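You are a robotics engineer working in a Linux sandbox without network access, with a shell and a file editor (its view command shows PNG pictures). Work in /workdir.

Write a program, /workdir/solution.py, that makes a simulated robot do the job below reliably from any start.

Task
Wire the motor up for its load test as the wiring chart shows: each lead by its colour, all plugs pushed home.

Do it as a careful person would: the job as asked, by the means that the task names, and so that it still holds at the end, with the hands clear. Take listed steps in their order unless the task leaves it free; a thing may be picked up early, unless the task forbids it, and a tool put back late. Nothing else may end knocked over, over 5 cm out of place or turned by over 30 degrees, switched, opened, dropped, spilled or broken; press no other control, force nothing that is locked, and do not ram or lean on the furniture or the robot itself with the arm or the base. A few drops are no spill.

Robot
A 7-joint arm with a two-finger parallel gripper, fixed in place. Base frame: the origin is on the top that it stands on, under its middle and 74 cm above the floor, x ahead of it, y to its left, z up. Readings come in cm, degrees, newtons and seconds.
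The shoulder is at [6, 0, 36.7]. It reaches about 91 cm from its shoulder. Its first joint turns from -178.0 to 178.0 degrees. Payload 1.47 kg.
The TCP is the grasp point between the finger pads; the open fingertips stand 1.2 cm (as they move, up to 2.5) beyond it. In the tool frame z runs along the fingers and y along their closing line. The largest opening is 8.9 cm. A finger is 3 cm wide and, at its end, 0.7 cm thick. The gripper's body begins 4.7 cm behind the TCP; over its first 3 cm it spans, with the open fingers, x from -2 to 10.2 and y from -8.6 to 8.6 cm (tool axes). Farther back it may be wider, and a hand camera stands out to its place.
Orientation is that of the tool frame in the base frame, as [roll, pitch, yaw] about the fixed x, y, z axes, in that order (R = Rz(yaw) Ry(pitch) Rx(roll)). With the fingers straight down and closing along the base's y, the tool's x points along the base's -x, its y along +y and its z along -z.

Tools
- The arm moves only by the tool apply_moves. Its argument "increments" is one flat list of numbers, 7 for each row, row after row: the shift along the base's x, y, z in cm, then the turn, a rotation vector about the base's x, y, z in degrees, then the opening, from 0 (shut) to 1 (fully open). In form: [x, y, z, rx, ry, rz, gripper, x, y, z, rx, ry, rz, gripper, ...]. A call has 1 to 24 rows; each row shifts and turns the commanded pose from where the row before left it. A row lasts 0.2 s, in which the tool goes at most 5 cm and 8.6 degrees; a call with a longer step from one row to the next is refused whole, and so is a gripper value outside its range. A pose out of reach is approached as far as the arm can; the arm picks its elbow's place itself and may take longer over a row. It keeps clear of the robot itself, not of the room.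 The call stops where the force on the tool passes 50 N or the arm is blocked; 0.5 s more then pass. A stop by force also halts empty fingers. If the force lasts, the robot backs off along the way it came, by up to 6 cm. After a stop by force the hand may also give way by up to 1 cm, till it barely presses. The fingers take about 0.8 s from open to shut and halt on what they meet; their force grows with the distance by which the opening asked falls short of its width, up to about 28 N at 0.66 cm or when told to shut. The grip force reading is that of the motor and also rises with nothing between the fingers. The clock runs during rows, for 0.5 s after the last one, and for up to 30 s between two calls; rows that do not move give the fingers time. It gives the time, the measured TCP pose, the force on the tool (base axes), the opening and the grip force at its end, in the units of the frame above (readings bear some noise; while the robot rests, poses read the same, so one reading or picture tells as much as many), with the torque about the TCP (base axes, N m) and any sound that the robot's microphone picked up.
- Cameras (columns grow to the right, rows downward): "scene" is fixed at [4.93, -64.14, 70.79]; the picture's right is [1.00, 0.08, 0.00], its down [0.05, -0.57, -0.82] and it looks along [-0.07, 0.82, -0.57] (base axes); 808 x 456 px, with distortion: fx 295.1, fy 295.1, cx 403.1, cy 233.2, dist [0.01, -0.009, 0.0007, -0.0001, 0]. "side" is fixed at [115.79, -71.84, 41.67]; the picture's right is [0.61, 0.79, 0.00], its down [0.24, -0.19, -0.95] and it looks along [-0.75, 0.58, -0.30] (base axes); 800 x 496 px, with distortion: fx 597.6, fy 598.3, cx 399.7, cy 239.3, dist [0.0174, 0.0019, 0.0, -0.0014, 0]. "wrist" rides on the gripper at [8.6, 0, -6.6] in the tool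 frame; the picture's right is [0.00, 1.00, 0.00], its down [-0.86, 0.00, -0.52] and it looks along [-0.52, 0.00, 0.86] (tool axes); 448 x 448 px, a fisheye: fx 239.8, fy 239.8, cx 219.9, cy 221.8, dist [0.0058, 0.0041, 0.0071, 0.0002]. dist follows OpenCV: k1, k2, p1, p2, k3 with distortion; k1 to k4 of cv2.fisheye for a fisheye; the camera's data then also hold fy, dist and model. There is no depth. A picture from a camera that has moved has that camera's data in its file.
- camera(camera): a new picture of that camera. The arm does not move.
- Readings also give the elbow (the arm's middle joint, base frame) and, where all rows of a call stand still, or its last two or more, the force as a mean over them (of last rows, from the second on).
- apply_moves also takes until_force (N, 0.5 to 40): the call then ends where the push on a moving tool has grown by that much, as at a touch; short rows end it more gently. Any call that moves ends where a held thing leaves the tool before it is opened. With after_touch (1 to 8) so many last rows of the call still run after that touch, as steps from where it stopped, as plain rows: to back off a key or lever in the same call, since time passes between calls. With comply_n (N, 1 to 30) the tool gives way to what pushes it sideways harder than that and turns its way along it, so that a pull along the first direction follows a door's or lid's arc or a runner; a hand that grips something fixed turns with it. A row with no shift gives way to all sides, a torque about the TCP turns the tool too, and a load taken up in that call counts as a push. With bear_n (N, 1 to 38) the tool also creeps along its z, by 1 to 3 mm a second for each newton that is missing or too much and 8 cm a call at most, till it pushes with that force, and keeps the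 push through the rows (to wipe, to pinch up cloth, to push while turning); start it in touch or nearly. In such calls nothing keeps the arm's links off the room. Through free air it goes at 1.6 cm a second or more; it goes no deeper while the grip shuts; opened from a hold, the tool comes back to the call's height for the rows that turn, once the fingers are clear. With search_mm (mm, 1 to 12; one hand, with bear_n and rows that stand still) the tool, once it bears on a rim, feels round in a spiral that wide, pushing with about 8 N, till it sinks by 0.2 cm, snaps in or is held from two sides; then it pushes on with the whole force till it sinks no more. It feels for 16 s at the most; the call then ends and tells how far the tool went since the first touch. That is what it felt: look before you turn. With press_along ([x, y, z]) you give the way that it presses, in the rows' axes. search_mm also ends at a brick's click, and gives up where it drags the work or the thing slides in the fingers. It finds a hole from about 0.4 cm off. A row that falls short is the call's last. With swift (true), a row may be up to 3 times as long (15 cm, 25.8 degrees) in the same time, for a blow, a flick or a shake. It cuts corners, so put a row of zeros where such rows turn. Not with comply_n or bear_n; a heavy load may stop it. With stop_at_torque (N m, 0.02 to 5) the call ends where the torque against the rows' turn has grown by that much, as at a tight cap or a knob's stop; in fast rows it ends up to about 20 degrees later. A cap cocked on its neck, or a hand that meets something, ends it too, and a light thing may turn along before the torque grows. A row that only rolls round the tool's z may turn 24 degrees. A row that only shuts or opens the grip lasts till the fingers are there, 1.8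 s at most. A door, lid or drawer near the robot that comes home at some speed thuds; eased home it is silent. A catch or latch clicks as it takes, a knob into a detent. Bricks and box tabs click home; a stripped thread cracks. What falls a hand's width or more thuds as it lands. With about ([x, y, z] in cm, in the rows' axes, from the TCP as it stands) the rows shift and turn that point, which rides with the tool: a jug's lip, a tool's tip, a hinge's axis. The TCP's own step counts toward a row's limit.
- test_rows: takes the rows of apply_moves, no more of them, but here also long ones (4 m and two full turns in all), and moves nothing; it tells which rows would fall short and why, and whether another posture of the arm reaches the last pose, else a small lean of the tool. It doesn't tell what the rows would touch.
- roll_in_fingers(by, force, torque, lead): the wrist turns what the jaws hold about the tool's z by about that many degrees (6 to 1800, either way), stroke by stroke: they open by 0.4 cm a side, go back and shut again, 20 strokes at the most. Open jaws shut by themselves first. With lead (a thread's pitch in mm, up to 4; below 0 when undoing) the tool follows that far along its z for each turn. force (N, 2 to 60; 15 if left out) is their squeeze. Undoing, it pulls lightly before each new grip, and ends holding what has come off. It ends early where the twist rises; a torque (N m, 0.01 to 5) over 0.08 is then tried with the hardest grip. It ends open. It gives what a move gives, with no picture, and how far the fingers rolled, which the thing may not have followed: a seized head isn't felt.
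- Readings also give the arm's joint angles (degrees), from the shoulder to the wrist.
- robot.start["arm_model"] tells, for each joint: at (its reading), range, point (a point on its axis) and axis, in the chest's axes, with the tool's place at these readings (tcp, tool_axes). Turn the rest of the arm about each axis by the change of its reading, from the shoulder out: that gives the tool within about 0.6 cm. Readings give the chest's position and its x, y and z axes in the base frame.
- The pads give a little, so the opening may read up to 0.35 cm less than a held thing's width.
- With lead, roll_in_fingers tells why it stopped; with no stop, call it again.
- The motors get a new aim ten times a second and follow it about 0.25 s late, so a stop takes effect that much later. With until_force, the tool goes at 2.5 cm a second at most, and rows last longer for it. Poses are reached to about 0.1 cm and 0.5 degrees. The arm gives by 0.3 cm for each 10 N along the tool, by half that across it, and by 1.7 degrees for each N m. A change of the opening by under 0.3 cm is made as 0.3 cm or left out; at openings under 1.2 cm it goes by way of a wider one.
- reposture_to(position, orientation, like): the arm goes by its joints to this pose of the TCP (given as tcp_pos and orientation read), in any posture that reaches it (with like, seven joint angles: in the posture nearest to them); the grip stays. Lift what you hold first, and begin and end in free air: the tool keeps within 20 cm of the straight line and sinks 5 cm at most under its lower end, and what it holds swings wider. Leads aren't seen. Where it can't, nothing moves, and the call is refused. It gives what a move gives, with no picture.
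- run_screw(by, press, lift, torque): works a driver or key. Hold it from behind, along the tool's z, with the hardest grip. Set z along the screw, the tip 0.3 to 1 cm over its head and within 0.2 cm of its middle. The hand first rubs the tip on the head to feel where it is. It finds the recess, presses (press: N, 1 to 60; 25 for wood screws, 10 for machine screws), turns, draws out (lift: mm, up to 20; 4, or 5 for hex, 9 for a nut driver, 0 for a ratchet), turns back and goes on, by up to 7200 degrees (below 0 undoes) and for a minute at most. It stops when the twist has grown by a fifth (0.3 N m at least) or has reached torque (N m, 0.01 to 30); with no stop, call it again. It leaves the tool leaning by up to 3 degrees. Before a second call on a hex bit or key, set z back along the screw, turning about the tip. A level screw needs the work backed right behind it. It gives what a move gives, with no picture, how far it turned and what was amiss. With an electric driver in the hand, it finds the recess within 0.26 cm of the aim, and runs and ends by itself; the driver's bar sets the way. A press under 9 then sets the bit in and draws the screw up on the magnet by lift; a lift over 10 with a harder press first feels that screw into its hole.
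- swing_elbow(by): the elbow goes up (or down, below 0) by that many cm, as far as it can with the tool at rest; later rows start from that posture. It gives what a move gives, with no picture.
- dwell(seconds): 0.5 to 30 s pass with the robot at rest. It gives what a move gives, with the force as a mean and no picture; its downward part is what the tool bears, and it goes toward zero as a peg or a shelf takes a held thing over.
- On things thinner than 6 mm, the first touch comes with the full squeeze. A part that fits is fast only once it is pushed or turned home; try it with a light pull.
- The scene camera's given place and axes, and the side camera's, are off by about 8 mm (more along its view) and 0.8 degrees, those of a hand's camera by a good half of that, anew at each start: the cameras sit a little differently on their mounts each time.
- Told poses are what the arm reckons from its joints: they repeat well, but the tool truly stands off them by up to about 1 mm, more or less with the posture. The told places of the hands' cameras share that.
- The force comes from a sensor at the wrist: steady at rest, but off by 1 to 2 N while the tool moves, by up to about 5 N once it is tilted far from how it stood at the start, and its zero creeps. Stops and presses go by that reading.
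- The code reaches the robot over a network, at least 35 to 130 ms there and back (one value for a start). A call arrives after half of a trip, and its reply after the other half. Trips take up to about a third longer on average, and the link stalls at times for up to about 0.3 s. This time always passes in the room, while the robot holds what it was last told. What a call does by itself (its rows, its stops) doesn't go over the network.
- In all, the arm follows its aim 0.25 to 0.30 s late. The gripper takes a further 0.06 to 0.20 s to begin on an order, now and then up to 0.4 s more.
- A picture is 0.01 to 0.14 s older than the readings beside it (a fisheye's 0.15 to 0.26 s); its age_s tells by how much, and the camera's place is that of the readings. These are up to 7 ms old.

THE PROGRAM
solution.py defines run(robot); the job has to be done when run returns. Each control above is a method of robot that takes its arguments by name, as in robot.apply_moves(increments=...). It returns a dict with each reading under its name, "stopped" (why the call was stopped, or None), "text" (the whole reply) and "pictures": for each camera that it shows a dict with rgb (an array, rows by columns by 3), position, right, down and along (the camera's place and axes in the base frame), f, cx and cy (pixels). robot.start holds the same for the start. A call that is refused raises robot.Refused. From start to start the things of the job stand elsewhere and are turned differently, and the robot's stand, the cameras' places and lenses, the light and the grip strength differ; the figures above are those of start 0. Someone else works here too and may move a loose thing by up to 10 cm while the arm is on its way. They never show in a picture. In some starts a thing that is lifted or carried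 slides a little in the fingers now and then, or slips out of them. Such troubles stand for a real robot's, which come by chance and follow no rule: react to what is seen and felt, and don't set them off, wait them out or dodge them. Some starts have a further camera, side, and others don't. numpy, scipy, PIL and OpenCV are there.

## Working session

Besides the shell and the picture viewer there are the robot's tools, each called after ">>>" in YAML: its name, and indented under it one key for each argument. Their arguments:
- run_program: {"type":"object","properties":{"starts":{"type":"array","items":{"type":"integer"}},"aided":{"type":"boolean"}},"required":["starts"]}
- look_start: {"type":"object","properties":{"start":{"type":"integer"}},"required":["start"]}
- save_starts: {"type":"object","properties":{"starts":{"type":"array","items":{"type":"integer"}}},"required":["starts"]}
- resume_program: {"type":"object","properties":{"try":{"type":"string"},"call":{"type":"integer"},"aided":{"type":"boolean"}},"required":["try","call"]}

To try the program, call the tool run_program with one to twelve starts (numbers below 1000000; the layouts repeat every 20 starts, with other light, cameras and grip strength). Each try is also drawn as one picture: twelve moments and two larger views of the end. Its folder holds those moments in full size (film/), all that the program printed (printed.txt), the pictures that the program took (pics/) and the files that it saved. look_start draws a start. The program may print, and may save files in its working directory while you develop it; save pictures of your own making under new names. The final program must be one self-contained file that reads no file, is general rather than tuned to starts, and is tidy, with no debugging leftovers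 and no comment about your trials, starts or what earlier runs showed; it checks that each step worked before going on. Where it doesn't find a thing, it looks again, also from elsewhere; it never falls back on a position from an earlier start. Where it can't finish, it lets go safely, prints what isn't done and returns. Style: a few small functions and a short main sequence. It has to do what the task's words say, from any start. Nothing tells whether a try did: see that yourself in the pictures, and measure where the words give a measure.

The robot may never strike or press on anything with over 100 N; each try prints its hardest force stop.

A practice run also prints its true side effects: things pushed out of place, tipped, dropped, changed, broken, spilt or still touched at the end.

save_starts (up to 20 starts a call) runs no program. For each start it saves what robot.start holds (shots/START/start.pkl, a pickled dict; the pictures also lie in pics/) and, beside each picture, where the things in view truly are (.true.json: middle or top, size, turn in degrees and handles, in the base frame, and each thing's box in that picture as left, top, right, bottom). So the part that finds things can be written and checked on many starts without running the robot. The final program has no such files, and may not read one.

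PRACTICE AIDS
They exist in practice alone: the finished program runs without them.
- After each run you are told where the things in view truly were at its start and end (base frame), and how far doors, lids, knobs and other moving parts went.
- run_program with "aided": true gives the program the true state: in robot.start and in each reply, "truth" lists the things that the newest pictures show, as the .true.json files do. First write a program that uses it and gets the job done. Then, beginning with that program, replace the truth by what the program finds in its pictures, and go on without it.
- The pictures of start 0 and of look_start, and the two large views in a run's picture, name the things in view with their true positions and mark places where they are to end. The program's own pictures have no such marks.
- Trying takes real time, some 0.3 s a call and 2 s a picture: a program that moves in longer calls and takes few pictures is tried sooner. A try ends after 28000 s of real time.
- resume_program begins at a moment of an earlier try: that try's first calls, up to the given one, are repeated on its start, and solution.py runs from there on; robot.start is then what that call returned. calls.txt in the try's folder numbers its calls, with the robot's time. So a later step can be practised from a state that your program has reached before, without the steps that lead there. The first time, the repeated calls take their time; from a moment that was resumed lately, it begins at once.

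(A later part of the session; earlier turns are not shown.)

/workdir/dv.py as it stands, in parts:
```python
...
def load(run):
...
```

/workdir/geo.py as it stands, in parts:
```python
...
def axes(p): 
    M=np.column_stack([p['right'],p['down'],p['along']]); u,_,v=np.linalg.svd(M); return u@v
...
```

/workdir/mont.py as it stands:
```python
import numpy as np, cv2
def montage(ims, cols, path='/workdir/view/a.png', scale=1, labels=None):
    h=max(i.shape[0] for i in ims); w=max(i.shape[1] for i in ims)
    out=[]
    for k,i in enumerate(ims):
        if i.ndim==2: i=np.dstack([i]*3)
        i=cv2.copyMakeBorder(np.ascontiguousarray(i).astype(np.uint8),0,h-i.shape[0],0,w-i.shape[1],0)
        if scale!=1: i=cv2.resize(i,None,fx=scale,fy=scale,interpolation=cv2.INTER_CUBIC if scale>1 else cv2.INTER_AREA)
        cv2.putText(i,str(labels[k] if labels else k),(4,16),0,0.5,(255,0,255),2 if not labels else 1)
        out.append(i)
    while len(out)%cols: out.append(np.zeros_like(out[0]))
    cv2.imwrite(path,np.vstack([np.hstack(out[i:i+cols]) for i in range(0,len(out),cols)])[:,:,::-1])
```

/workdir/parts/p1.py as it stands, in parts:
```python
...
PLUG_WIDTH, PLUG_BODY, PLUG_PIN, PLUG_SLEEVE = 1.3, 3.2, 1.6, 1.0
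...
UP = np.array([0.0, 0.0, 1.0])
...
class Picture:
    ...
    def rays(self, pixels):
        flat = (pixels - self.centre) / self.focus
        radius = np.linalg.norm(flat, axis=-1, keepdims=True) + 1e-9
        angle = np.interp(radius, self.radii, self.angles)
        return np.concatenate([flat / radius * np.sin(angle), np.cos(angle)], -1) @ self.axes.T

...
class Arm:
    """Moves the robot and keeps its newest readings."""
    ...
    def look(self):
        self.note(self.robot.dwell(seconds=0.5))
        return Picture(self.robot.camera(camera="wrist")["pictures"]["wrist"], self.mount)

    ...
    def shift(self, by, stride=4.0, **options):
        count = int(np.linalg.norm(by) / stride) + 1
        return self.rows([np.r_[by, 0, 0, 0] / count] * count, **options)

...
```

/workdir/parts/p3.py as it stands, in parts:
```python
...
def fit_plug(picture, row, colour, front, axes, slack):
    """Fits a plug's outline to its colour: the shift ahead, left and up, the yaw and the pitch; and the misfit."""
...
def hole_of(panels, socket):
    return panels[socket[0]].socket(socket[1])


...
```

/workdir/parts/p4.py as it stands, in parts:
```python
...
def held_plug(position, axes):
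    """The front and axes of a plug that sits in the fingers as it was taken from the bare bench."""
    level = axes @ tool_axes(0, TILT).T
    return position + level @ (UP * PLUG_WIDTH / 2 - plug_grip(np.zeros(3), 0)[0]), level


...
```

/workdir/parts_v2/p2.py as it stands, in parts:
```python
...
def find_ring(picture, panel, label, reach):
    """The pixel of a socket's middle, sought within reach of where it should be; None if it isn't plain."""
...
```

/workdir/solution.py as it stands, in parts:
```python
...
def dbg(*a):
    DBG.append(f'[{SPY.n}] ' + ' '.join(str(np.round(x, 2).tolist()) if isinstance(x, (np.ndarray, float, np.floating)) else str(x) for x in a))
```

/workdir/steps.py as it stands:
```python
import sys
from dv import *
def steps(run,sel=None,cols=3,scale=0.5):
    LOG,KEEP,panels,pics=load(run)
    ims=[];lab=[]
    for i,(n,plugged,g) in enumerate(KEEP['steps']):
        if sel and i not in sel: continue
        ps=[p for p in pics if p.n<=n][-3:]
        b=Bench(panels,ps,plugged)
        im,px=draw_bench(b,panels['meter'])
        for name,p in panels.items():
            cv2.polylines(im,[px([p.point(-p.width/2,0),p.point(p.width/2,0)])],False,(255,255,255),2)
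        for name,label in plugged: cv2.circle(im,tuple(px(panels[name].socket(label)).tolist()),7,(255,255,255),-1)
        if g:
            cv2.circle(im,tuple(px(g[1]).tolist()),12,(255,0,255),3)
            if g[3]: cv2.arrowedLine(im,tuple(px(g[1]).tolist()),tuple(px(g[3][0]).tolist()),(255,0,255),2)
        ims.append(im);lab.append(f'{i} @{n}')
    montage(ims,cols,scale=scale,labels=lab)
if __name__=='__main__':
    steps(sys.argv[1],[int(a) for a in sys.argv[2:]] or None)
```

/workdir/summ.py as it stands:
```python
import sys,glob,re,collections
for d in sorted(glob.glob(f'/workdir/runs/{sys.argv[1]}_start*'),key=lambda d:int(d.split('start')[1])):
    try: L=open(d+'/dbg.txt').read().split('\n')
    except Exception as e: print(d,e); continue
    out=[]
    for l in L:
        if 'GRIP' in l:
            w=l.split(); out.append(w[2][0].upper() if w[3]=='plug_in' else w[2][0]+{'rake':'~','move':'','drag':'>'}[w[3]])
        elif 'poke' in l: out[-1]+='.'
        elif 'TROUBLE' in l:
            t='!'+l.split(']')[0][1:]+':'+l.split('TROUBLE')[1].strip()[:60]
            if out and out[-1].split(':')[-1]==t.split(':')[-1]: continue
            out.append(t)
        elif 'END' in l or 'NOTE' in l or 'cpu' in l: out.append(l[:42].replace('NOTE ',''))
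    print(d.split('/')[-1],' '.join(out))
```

```bash
cd /workdir && python summ.py 016
```

```text
016_start0 [40] refused [71.82, -16.48, 19.97] i r~ !64:the fingers did not get all the way down r~ !80:the lead is caught r~ !96:the lead is caught r> b~ !134:the lead is caught b> R. b> r R. Y. g> g> g> g> g> y> y> Y. B. b b G. G. b B. [757] END 8 cpu 101
016_start1 [40] refused [72.46, -16.14, 19.95] i r> R. Y. y Y. B. b B. G. G. !405:no loose lead is within reach [662] END 7 cpu 109
016_start2 [40] refused [53.98, -48.68, 20.05] i r~ !64:the fingers did not get all the way down r~ !79:the fingers did not get all the way down r~ !95:the lead is caught r~ !111:the lead is caught r~ !127:the lead is caught r> r> r> b> !210:the fingers did not get all the way down b> b> b> g> [287] refused [21.19, -15.64, 19.99]  r> r> g> r> Y !401:the yellow lead does not lie as it seemed to R. y Y.. b> r R. B. b B... G........ [809] short [('supply', 'E')] [832] short [('supply', 'E')] g G. y Y..... [1014] END 8 cpu 147
016_start3 [40] refused [54.67, -48.3, 19.99] it r~ !65:the lead is caught r> y> b> b> b> g> g> R.. R. Y. b> Y.. B. b B. G. g G. [633] END 8 cpu 71
016_start4 [45] refused [72.97, -20.43, 19.99] i b> y> R. r R. Y. y> y b> !303:the lead is caught [306] hooked [48.34, -27.37, 13.2] [2 y Y. b> B. B. G. G. [563] END 8 cpu 46
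016_start5 [45] refused [71.73, -22.07, 19.98] i y~ y~ y> b> R !151:the arm was stopped: stopped in row 2: the held thing left t R. r R. Y..... Y. B. B..... G. G. [577] END 8 cpu 34
```

```bash
cd /workdir; cp solution.py v3.py; cat jt.py; python jt.py 016_start0 60 66;python jt.py 016_start0 76 82; python jt.py 016_start2 60 65; python jt.py 016_start2 91 96; python - <<'E'
import re,glob,numpy as np
v=[]
for f in glob.glob('/workdir/runs/016_start*/dbg.txt'):
    for l in open(f):
        if 'seen' in l:
            a=re.findall(r'-?\d+\.\d+',l); v.append([float(a[0]),float(a[-2]),float(a[-1])])
v=np.array(v); g=v[v[:,2]>0.5]
print(len(v),len(g),np.percentile(g,[0,1,10,50,90,99,100],axis=0).T.round(2)); print(v[v[:,2]<=0.5])
E
```

```text
import sys
from dv import *
LOG,KEEP,panels,pics=load(sys.argv[1])
for n,name,k,r in LOG:
    if int(sys.argv[2])<=n<=int(sys.argv[3]) and name=='apply_moves':
        print(n,len(k['increments'])//7,np.round(r['tcp_pos'],1).tolist(),np.round(r['orientation']).astype(int).tolist(),'J',np.round(r['joint angles']).astype(int).tolist(),'E',np.round(r['elbow']).astype(int).tolist(),'F',r['contact_force'],r['finger_gap'],(r['stopped'] or '')[:70],r.get('heard',''))
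60 3 [28.0, -11.9, 19.9] [180, -10, -90] J [-27, -37, 6, 173, -8, 41, 74] E [-6, 7, 63] F [0.3, 0.2, 0.1] 0.0  
62 3 [25.2, -10.9, 8.4] [-138, 0, 0] J [-20, 19, -29, 150, 42, 58, -87] E [18, -7, 63] F [0.3, 0.3, 0.4] 0.0  
63 2 [25.2, -10.9, 4.0] [-138, 0, 0] J [-22, 29, -25, 147, 50, 55, -94] E [22, -9, 60] F [-0.2, 0.6, 0.2] 0.0  
64 9 [25.2, -10.9, 3.5] [-138, 0, 0] J [-23, 30, -24, 146, 50, 54, -95] E [23, -9, 60] F [0.6, 0.0, 1.0] 0.0 stopped in row 5: the force on the tool changed by as much as was aske 
65 5 [25.2, -10.9, 19.9] [-138, 0, 0] J [-20, -9, -33, 152, 20, 71, -64] E [5, -3, 66] F [0.3, 0.6, -0.2] 0.0  
77 3 [27.9, -12.3, 8.4] [-138, 0, 0] J [-21, 22, -27, 145, 42, 60, -85] E [19, -8, 62] F [0.3, 0.2, -0.1] 0.0  
78 2 [27.8, -12.3, 3.8] [-138, 0, 0] J [-24, 31, -23, 142, 49, 56, -92] E [23, -10, 59] F [0.5, 0.2, -0.3] 0.0  
79 8 [27.9, -12.4, 2.5] [-138, 0, 0] J [-24, 34, -21, 140, 50, 56, -93] E [24, -10, 58] F [0.4, 0.7, 1.1] 0.0 stopped in row 8: the force on the tool changed by as much as was aske 
80 2 [27.9, -14.3, 2.5] [-138, 0, 0] J [-26, 36, -22, 138, 48, 58, -93] E [24, -11, 58] F [0.3, -1.5, 1.2] 0.0 stopped in row 2: the force on the tool changed by as much as was aske 
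81 5 [28.0, -14.1, 19.9] [-138, 0, 0] J [-21, 0, -32, 144, 25, 73, -68] E [9, -4, 66] F [0.5, 0.1, -0.1] 0.0  
60 3 [26.1, -15.4, 20.0] [180, -10, -135] J [-40, -31, 10, 168, -6, 46, 108] E [-1, 7, 64] F [0.0, -0.2, 0.6] 0.0  
62 3 [36.0, -22.6, 8.4] [-138, 0, -45] J [-72, 24, 17, 139, 56, 43, -62] E [13, -15, 61] F [-0.4, -1.0, 0.0] 0.0  
63 2 [36.0, -22.5, 3.9] [-138, 0, -45] J [-72, 33, 17, 136, 59, 38, -67] E [14, -19, 58] F [-0.1, -0.8, -0.2] 0.0  
64 8 [36.0, -22.5, 3.4] [-138, 0, -45] J [-72, 34, 17, 136, 59, 38, -68] E [14, -19, 58] F [-0.5, -0.6, 0.9] 0.0 stopped in row 5: the force on the tool changed by as much as was aske 
65 5 [36.0, -22.4, 20.0] [-138, 0, -45] J [-71, 3, 14, 142, 50, 58, -48] E [9, -6, 66] F [-0.2, -0.3, -0.3] 0.0  
92 3 [32.8, -18.1, 8.4] [-138, 0, -45] J [-9, 26, -45, 147, 77, 62, -76] E [21, -6, 62] F [-0.2, 0.1, 0.2] 0.0  
93 2 [32.7, -18.0, 3.9] [-138, 0, -45] J [-14, 36, -39, 144, 85, 64, -83] E [25, -8, 58] F [-0.1, -0.7, 0.2] 0.0  
94 8 [32.8, -18.1, 2.5] [-138, 0, -45] J [-15, 39, -37, 142, 87, 64, -84] E [26, -9, 57] F [-0.1, -0.3, 1.3] 0.0 stopped in row 8: the force on the tool changed by as much as was aske 
95 2 [30.2, -20.6, 2.5] [-138, 0, -45] J [-20, 41, -39, 140, 83, 68, -86] E [26, -11, 56] F [-2.4, -2.1, 1.8] 0.0 stopped in row 2: the force on the tool changed by as much as was aske 
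96 5 [30.3, -20.5, 20.0] [-138, 0, -45] J [-5, -10, -59, 151, 40, 55, -47] E [4, -4, 66] F [-0.3, -0.4, -0.2] 0.0  
515 496 [[-0.74 -0.68 -0.17 -0.07 -0.02  0.03  0.04]
 [ 0.01  0.01  0.01  0.02  0.03  0.07  0.08]
 [ 0.82  0.85  0.91  0.97  1.    1.    1.  ]]
[[-2.06000000e+00  1.04130000e+02  9.99999978e-03]
 [-2.27000000e+00  8.42200000e+01  1.99999996e-02]
 [-1.94000000e+00  1.19340000e+02  0.00000000e+00]
 [-2.28000000e+00  9.81400000e+01  1.99999996e-02]
 [-2.10000000e+00  9.51700000e+01  1.99999996e-02]
 [-1.92000000e+00  1.15560000e+02  1.99999996e-02]
 [-1.99000000e+00  1.05080000e+02  9.99999978e-03]
 [-2.16000000e+00  9.82800000e+01  0.00000000e+00]
 [-1.98000000e+00  1.15310000e+02  1.99999996e-02]
 [-2.25000000e+00  8.52200000e+01  2.99999993e-02]
 [-1.85000000e+00  1.16310000e+02  9.99999978e-03]
 [-2.15000000e+00  9.46800000e+01  2.99999993e-02]
 [-2.23000000e+00  8.26800000e+01  9.99999978e-03]
 [-2.14000000e+00  1.00270000e+02  9.99999978e-03]
 [-2.06000000e+00  9.69300000e+01  1.99999996e-02]
 [-2.05000000e+00  1.04470000e+02  9.99999978e-03]
 [-2.12000000e+00  9.53900000e+01  0.00000000e+00]
 [-1.88000000e+00  1.25720000e+02  0.00000000e+00]
 [-2.04000000e+00  1.09170000e+02  0.00000000e+00]]
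```

```bash
cd /workdir && python - <<'E'
import steps, cv2, numpy as np
from dv import load
ims=[]
for run,sel in (('016_start0',range(18)),('016_start1',range(6))):
    steps.steps(run,list(sel))
    im=cv2.imread('view/a.png'); ims.append(im); ims.append(np.full((6,im.shape[1],3),255,np.uint8))
cv2.imwrite('view/a.png',np.vstack(ims))
E
```

```text
(no output)
```

View /workdir/view/a.png

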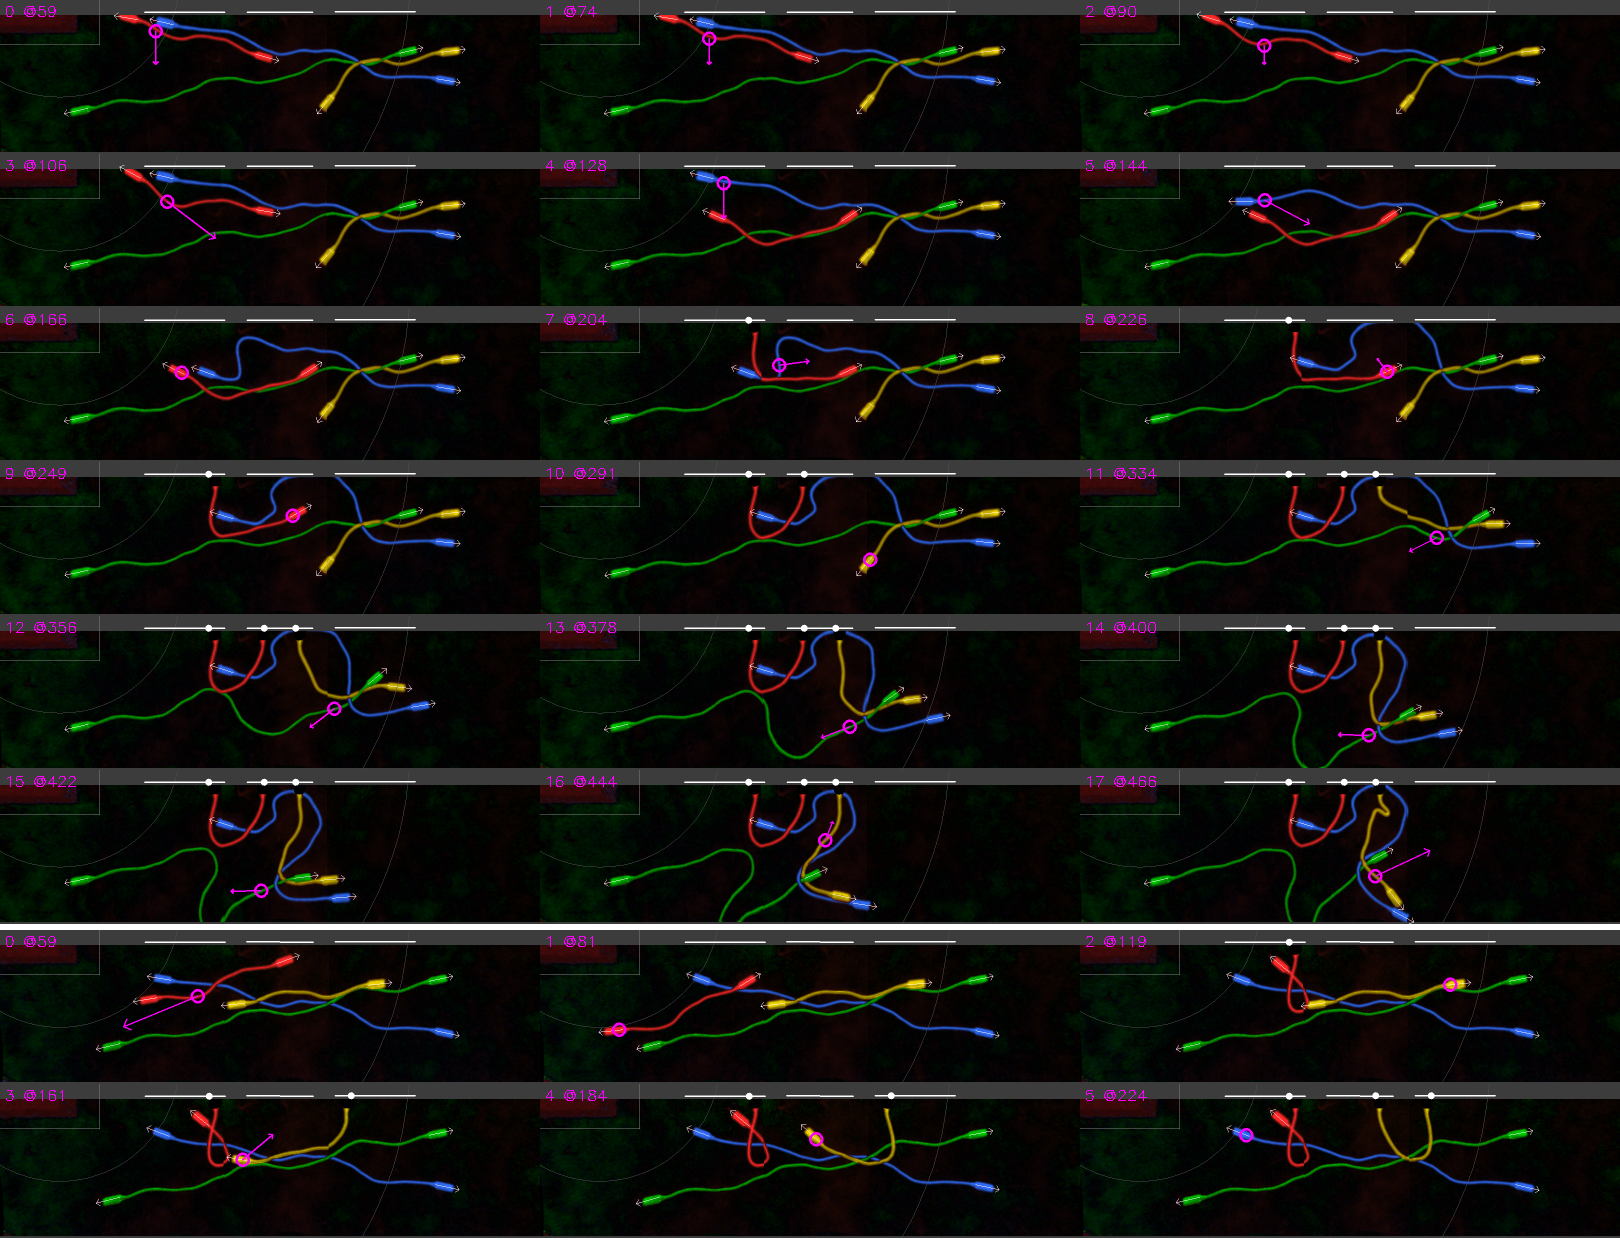

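```bash
cd /workdir && cat > pk.py <<'E'
import sys,re,glob
# one line per insertion that took more than `least` pokes
least=int(sys.argv[2]) if len(sys.argv)>2 else 1
for d in sorted(glob.glob(f'/workdir/runs/{sys.argv[1]}_start*')):
    cur=None;recs=[]
    for l in open(d+'/dbg.txt'):
        if 'GRIP' in l or 'NOTE short' in l: cur={'h':' '.join(l.split()[:6]).replace('GRIP ','').replace('plug_in ',''),'p':[]}; recs.append(cur)
        elif cur is None: continue
        elif ' gap ' in l: cur['h']+=' gap '+l.split()[-1]
        elif 'held [' in l: cur['h']+=' '+l[l.index('['  ,2):].strip()
        elif 'poke' in l: cur['p'].append([l.split('poke')[1].strip()])
        elif 'push' in l and cur['p']:
            a=re.findall(r'-?\d+\.\d+',l); cur['p'][-1][1:]=[f'd{a[0]} F{float(a[1]):.0f},{float(a[2]):.0f},{float(a[3]):.0f}'+(' SNAP' if 'snap' in l else '')]
    for r in recs:
        if len(r['p'])>least: print(d[-10:],r['h'],'\n     ',' | '.join(' '.join(p) for p in r['p']))
E
python pk.py 016; sed -n '/^\[7[0-9][0-9]\]/,/^\[83[0-9]\]/p' runs/016_start2/dbg.txt | grep -v seen | tail -42 | cut -c1-110
```

```text
016_start2 [473] yellow ('motor', 'L') gap 1.32 [0.0, 0.16, 0.01, -0.0, -3.14] rise -0.07 misfit 0.04 
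      0 0 d0.49 F-8,0,1 | 0 0.22 d1.63 F-23,1,-0 SNAP
016_start2 [670] blue ('motor', 'N') gap 1.32 [0.0, 0.14, -0.2, -0.0, -6.35] rise -0.38 misfit 0.05 
      0 0 d0.11 F-8,1,0 | 0 0.22 d0.12 F-8,1,1 | 0 -0.22 d1.75 F-18,-1,-1 SNAP
016_start2 [729] green ('supply', 'E') gap 1.32 [0.0, 0.15, -0.31, -0.0, -2.74] rise -0.39 misfit 0.02 
      0 0 d-0.04 F-12,0,4 | 0 0.22 d-0.07 F-11,-0,1 | 0 -0.22 d-0.08 F-10,-1,0 | 0.2 0.11 d-0.06 F-11,1,2 | -0.2 0.11 d-0.05 F-11,1,3 | 0 0.44 d0.08 F-8,0,0 | 0.2 -0.11 d-0.07 F-10,0,0 | -0.2 -0.11 d1.55 F-15,-0,-1 SNAP
016_start2 [941] yellow ('meter', 'OUT') gap 1.32 [0.0, 0.13, -0.21, -0.0, 2.3] rise -0.14 misfit 0.01 
      0 0 d0.25 F-10,1,1 | 0 0.22 d0.27 F-9,1,1 | 0 -0.22 d0.27 F-10,1,1 | 0.2 0.11 d0.26 F-8,1,0 | -0.2 0.11 d1.9 F-14,-1,-2 SNAP
016_start3 [229] red ('meter', 'IN') gap 1.32 [0.0, 0.09, -0.19, -0.0, -2.29] rise -0.25 misfit 0.02 
      0 0 d0.22 F-11,1,0 | 0 0.22 d1.94 F-21,-0,-1 SNAP
016_start3 [379] yellow ('meter', 'OUT') gap 1.76 [-0.0, 0.08, 0.11, -0.0, 1.55] rise 0.15 misfit 0.08 
      0 0 d0.45 F-9,0,0 | 0 0.22 d2.08 F-15,-1,-2 SNAP
016_start5 [262] yellow ('motor', 'L') gap 1.37 [0.0, 0.12, 0.01, -0.0, -1.16] rise -0.02 misfit 0.01 
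      0 0 d1.14 F-28,-0,-1 | 0 0.22 d0.57 F-10,0,-0 | 0 -0.22 d-0.03 F-10,-1,-1 | 0.2 0.11 d-0.02 F-11,-0,-1 | -0.2 0.11 d1.58 F-13,1,-0 SNAP
016_start5 [425] blue ('motor', 'N') gap 1.31 [0.0, 0.16, -0.0, -0.0, 4.96] rise 0.14 misfit 0.01 
      0 0 d-0.03 F-9,-0,0 | 0 0.22 d0.42 F-9,1,1 | 0 -0.22 d-0.06 F-11,-1,-1 | 0.2 0.11 d-0.05 F-11,-1,-1 | -0.2 0.11 d1.57 F-14,-1,-0 SNAP
[749] poke 0 0.22
[752]   push -0.24 [-0.04, -0.08, 0.23] [-0.02, -0.0, -0.02] 
[753]   push -0.07 [-3.77, -0.32, 0.41] [0.02, -0.02, -0.01] 
[754]   push -0.07 [-11.4, -0.49, 0.93] [0.06, -0.01, 0.01] 
[755] poke 0 -0.22
[758]   push -0.16 [0.0, -0.13, -0.09] [-0.0, 0.01, 0.02] 
[759]   push -0.04 [-2.93, 0.34, 0.46] [-0.02, 0.06, 0.02] 
[760]   push -0.08 [-10.15, -0.87, 0.23] [-0.03, 0.03, 0.04] 
[761] poke 0.2 0.11
[764]   push -0.2 [-0.06, 0.23, -0.03] [-0.04, -0.04, -0.03] 
[765]   push -0.06 [-3.1, 0.44, 0.44] [0.0, 0.03, 0.02] 
[766]   push -0.06 [-10.71, 0.61, 1.76] [0.01, -0.03, 0.01] 
[767] poke -0.2 0.11
[770]   push -0.2 [-0.01, 0.02, -0.08] [0.01, -0.02, -0.0] 
[771]   push -0.05 [-5.69, -0.07, 0.74] [0.01, -0.07, -0.02] 
[772]   push -0.05 [-11.29, 0.81, 3.33] [-0.05, -0.05, -0.05] 
[773] poke 0 0.44
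[776]   push -0.25 [-0.02, -0.06, -0.01] [0.02, 0.0, 0.0] 
[777]   push 0.06 [-0.43, -0.06, -0.15] [0.01, -0.04, -0.02] 
[778]   push 0.08 [-8.09, 0.19, 0.28] [-0.01, -0.08, -0.03] 
[779] poke 0.2 -0.11
[782]   push -0.19 [-0.1, -0.04, 0.25] [0.01, 0.07, 0.02] 
[783]   push -0.07 [-3.24, -0.43, 0.64] [-0.04, 0.1, 0.01] 
[784]   push -0.07 [-10.47, 0.13, 0.24] [0.06, 0.02, 0.04] 
[785] poke -0.2 -0.11
[788]   push -0.25 [-0.21, -0.06, -0.02] [0.03, -0.0, 0.0] 
[789]   push -0.04 [-2.9, -0.14, -0.83] [0.06, -0.04, 0.0] 
[790]   push 0.24 [-3.85, 0.05, -4.5] [0.03, 0.0, 0.01] 
[791]   push 0.48 [-5.48, 0.48, -0.43] [-0.02, 0.08, 0.01] 
[792]   push 0.86 [-3.74, 0.44, 0.12] [-0.02, 0.06, 0.03] 
[793]   push 0.86 [-10.58, 1.38, 2.81] [-0.02, 0.02, -0.02] 
[794]   push 1.02 [-12.16, -0.63, -0.49] [0.03, 0.06, 0.04] 
[795]   push 1.15 [-17.56, -0.33, 1.8] [-0.06, 0.09, -0.03] 
[796]   push 1.55 [-14.7, -0.16, -0.87] [-0.07, 0.05, -0.03] snap
[809] NOTE short [('supply', 'E')]
[813] down [0.02, -0.06, 0.02] [-0.3, 0.3, -0.7] [31.7, 12.1, -60.2, 167.5, 88.3, 26.7, 20.8]
[814] gap 1.32
[816]   push 0.92 [-6.24, 0.23, 1.78] [0.03, -0.06, -0.0] 
[817]   push 0.96 [-11.33, -1.35, 0.25] [-0.03, -0.03, 0.02] 
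[818]   push 0.96 [-17.56, -1.75, 2.43] [-0.01, -0.06, 0.02] 
[819]   push 0.96 [-22.46, -2.01, 0.11] [0.0, -0.08, 0.03] 
[820]   push 0.97 [-28.91, -0.77, 4.02] [-0.04, -0.1, -0.0] 
```

```bash
cd /workdir && python jt.py 016_start2 796 799 | cut -c1-160; cat > t11.py <<'E'
import sys,re
from dv import *
R=[]
for d in sorted(sum([glob.glob(f'/workdir/runs/{r}_start*') for r in sys.argv[1:]],[])):
    run=d.split('/')[-1]
    LOG,KEEP,panels,pics=load(run); byn={n:r for n,_,_,r in LOG}
    L=open(d+'/dbg.txt').read().split('\n'); rec=None
    for l in L:
        if 'GRIP' in l:
            sock=tuple(re.findall(r"'(\w+)'",l)); colour=l.split()[2]; rec=None
        if 'NOTE short' in l: rec=None
        if ' held [' in l: rec=int(l[1:l.index(']')]); pk=0
        if 'poke' in l: pk+=1; ns=[]
        if 'push' in l and rec:
            ns.append(int(l[1:l.index(']')]))
            if 'snap' in l:
                p=[p for p in pics if p.n==rec][0]
                pos=np.array(p.last['tcp_pos']); ax=Rotation.from_euler('xyz',p.last['orientation'],degrees=True).as_matrix()
                front,level=held_plug(pos,ax); pan=panels[sock[0]]; hole=hole_of(panels,sock)
                v,m=fit_plug(p,panels['meter'],colour,front,level,[0.002,0.3,1,0.01,20])
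                pin=(front+level@[PLUG_PIN,0,0]-pos)@ax
                ring=find_ring(p,pan,sock[1],0.6)
                ro=[np.nan]*2
                if ring is not None:
                    ray=p.rays(ring); q=p.position+ray*((hole-p.position)@pan.axes[:,0])/(ray@pan.axes[:,0]); ro=((q-hole)@pan.axes)[1:]
                es=[]
                for n in ns:
                    r=byn[n]; a=Rotation.from_euler('xyz',r['orientation'],degrees=True).as_matrix()
                    es.append((np.array(r['tcp_pos'])+a@pin-hole)@pan.axes)
                es=np.array(es); sel=es[(es[:,0]>0.4)][:2]
                R.append([int(run.split('start')[1]),pk,*sel.mean(0)[1:],v[1],v[2],v[4],*ro,m])
R=np.array(R); np.save('/tmp/R.npy',R)
np.set_printoptions(precision=2,suppress=True,linewidth=150)
print('start pokes eL eU | left up pitch ringL ringU misfit')
for s in np.unique(R[:,0]): print(int(s),(R[:,0]==s).sum(),np.nanmean(R[R[:,0]==s,1:],0),np.nanstd(R[R[:,0]==s,2:],0))
ok=~np.isnan(R).any(1); print(len(R),ok.sum()); Q=R[ok]
for name,y,Xs in (('L',Q[:,2],([],[4],[4,7])),('U',Q[:,3],([],[5],[5,6],[5,6,8]))):
    for X in Xs:
        A=np.column_stack([Q[:,X],np.ones(len(Q))]); c=np.linalg.lstsq(A,y,rcond=None)[0]; e=y-A@c; print(name,X,c.round(3).tolist(),e.std().round(3),abs(e).max().round(2))
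E
python t11.py 015 016
```

```text
796 3 [25.8, -11.2, 6.5] [180, 17, -135] J [-36, 6, 7, 168, 84, 16, 23] E [13, -4, 65] F [-10.5, -10.3, -2.5] 1.32  snap
797 2 [25.8, -11.3, 6.4] [-180, 19, -134] J [-37, 6, 6, 167, 83, 18, 21] E [13, -5, 65] F [6.4, 6.4, -5.7] 1.32  
798 3 [25.8, -11.3, 6.4] [-180, 19, -134] J [-37, 6, 6, 167, 83, 18, 21] E [13, -5, 65] F [-0.6, -0.1, -0.6] 2.33  
799 1 [25.2, -12.0, 6.6] [180, 19, -135] J [-38, 5, 5, 168, 81, 18, 21] E [12, -5, 65] F [-0.4, 0.6, -0.9] 2.33  
start pokes eL eU | left up pitch ringL ringU misfit
0 11 [ 1.    0.02 -0.02 -0.02  0.05  1.02   nan   nan  0.01] [0.02 0.04 0.02 0.05 1.55  nan  nan 0.  ]
1 9 [ 1.    0.06 -0.06 -0.05  0.04  0.36   nan   nan  0.01] [0.03 0.13 0.02 0.1  1.14  nan  nan 0.  ]
2 9 [ 2.56 -0.16  0.05  0.15 -0.11 -0.87   nan   nan  0.02] [0.02 0.09 0.02 0.12 3.2   nan  nan 0.01]
3 13 [ 1.15 -0.12 -0.02  0.09 -0.03  1.43  0.    0.03  0.02] [0.02 0.13 0.01 0.1  1.73 0.   0.   0.02]
4 15 [ 1.2   0.01  0.   -0.02 -0.02  0.22   nan   nan  0.02] [0.02 0.1  0.02 0.1  2.19  nan  nan 0.01]
5 15 [ 1.53 -0.05 -0.02  0.13 -0.    1.36   nan   nan  0.01] [0.04 0.1  0.02 0.08 2.51  nan  nan 0.  ]
72 1
L [] [-0.091] 0.0 0.0
L [4] [-0.007, -0.09] 0.0 0.0
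L [4, 7] [-0.007, -0.0, -0.09] 0.0 0.0
U [] [-0.202] 0.0 0.0
U [5] [-0.022, -0.2] 0.0 0.0
U [5, 6] [-0.006, -0.092, -0.059] 0.0 0.0
U [5, 6, 8] [-0.006, -0.092, -0.002, -0.059] 0.0 0.0/workdir/t11.py:35: RuntimeWarning: Mean of empty slice
  for s in np.unique(R[:,0]): print(int(s),(R[:,0]==s).sum(),np.nanmean(R[R[:,0]==s,1:],0),np.nanstd(R[R[:,0]==s,2:],0))
numpy/lib/_nanfunctions_impl.py:2015: RuntimeWarning: Degrees of freedom <= 0 for slice.
  var = nanvar(a, axis=axis, dtype=dtype, out=out, ddof=ddof,
```

```bash
cd /workdir && python - <<'E'
import numpy as np
Q=np.load('/tmp/R.npy')
for name,y,Xs in (('L',Q[:,2],([],[4])),('U',Q[:,3],([],[5],[5,6]))):
    for X in Xs:
        A=np.column_stack([Q[:,X],np.ones(len(Q))]); c=np.linalg.lstsq(A,y,rcond=None)[0]; e=y-A@c; print(name,X,c.round(3).tolist(),e.std().round(3),abs(e).max().round(2))
from dv import *
LOG,KEEP,panels,pics=load('016_start2')
for n,name,k,r in LOG:
    if 790<=n<=836 and (r.get('heard') or name=='camera'): print(n,name,r.get('heard'),[t['centre'] for t in r.get('truth') or [] if t['name']=='green test plug'])
for n,name,k,r in LOG:
    if 797<=n<=801: print(n,name,r.get('tcp_pos'),r.get('contact_force'),r['stopped'])
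ps=[p for p in pics if 730<p.n<812]
montage([p.data['rgb'][100:380,80:380] for p in ps],5,scale=1.0)
E
```

```text
L [] [-0.04] 0.077 0.15
L [4] [-0.794, -0.002] 0.046 0.11
U [] [-0.011] 0.108 0.37
U [5] [-0.547, -0.017] 0.091 0.38
U [5, 6] [-0.307, -0.027, 0.004] 0.071 0.24
796 apply_moves snap [[27.2, -9.9, 4.2], [54.2, -56.4, 0.7]]
803 camera None [[27.1, -9.9, 4.2], [54.2, -56.4, 0.7]]
806 camera None [[27.1, -9.9, 4.2], [54.2, -56.4, 0.7]]
809 camera None [[27.1, -9.9, 4.2], [54.2, -56.4, 0.7]]
826 camera None [[27.2, -9.9, 4.2], [54.2, -56.4, 0.7]]
829 camera None [[27.2, -9.9, 4.2], [54.2, -56.4, 0.7]]
832 camera None [[27.2, -9.9, 4.2], [54.2, -56.4, 0.7]]
797 apply_moves [25.82, -11.32, 6.45] [6.4, 6.4, -5.7] None
798 apply_moves [25.82, -11.32, 6.45] [-0.6, -0.1, -0.6] None
799 apply_moves [25.17, -11.98, 6.6] [-0.4, 0.6, -0.9] None
800 apply_moves [25.21, -12.01, 19.97] [-0.1, 0.5, -1.2] None
801 reposture_to [26.03, -15.39, 20.03] [-0.6, 0.4, -0.6] None
```

View /workdir/view/a.png

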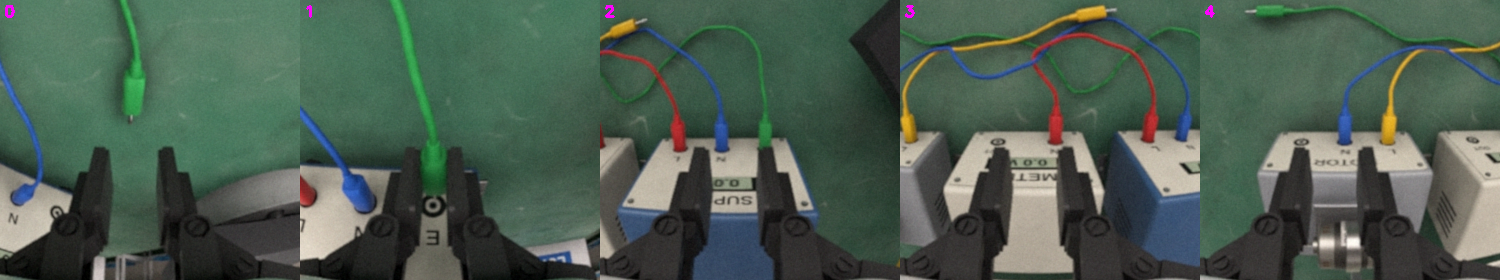

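```bash
cd /workdir
cat > parts/probe4.py <<'E'
def run(robot):
    arm = Arm(robot); arm.grip = 0
    back = arm.axes[:, 2] * [-1, -1, 0]; back /= np.linalg.norm(back)
    def show(t): print(t, arm.position.round(2), arm.reply['contact_force'], (arm.reply['stopped'] or '')[:50])
    arm.shift(-2 * UP, stride=0.2, until_force=3); show('down')
    arm.shift(0.12 * UP); show('lift')
    for i in range(4):
        arm.shift(1.5 * back, stride=0.5, until_force=12); show('stroke')
    arm.shift(6 * UP)
    arm.look()
E
cat parts/p1.py parts/probe4.py > solution.py
```

```text
(no output)
```

>>> resume_program:
  try: "016_start2"
  call: 93
  aided: true

```text
start 2: the program ran to its end; ended at 192 s after 9 calls; force stops 0; side effects: none; picture: runs/017_start2/film.png
truly, at the start (base frame, cm): red test lead middle [28.2, -10.9, 0.3]; red test plug middle [20.5, 1.8, 0.7], turned 118.0 degrees; red test plug middle [36.3, -23.4, 0.7], turned 88.0 degrees; yellow test lead middle [41.8, -39.9, 0.5]; yellow test plug middle [30.3, -30.5, 0.7], turned -36.0 degrees; yellow test plug middle [52.8, -50.0, 0.7], turned -160.0 degrees; blue test lead middle [42.3, -31.7, 0.3]; blue test plug middle [22.3, -10.2, 0.7], turned 140.0 degrees; blue test plug middle [62.3, -53.2, 0.7], turned 118.0 degrees; green test lead middle [38.5, -37.1, 0.3]; green test plug middle [17.1, -10.8, 0.7], turned 163.0 degrees; green test plug middle [60.0, -63.3, 0.7], turned 156.0 degrees
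truly, at the end (base frame, cm): red test lead middle [26.1, -13.4, 0.3]; red test plug middle [21.2, 0.7, 0.7], turned 162.0 degrees; red test plug middle [34.5, -25.6, 0.7], turned -108.0 degrees; yellow test lead middle [41.8, -39.9, 0.5]; yellow test plug middle [30.3, -30.5, 0.7], turned -36.0 degrees; yellow test plug middle [52.8, -50.0, 0.7], turned -160.0 degrees; blue test lead middle [41.5, -32.6, 0.3]; blue test plug middle [22.7, -10.5, 0.7], turned 61.0 degrees; blue test plug middle [62.3, -53.2, 0.7], turned 149.0 degrees; green test lead middle [38.5, -37.1, 0.3]; green test plug middle [17.1, -10.8, 0.7], turned 163.0 degrees; green test plug middle [60.0, -63.3, 0.7], turned 156.0 degrees
down [ 32.7  -18.15   2.51] [-0.4, -0.7, 1.9] stopped in row 10: the force on the tool changed b
lift [ 32.78 -18.11   2.62] [-0.4, -0.3, -0.2] 
stroke [ 31.68 -19.12   2.62] [0.2, 0.0, 0.0] 
stroke [ 30.55 -20.19   2.62] [0.0, -0.4, 0.0] 
stroke [ 29.5  -21.21   2.58] [0.1, 0.0, 0.3] 
stroke [ 28.48 -22.2    2.62] [0.2, 0.0, -0.1]
```

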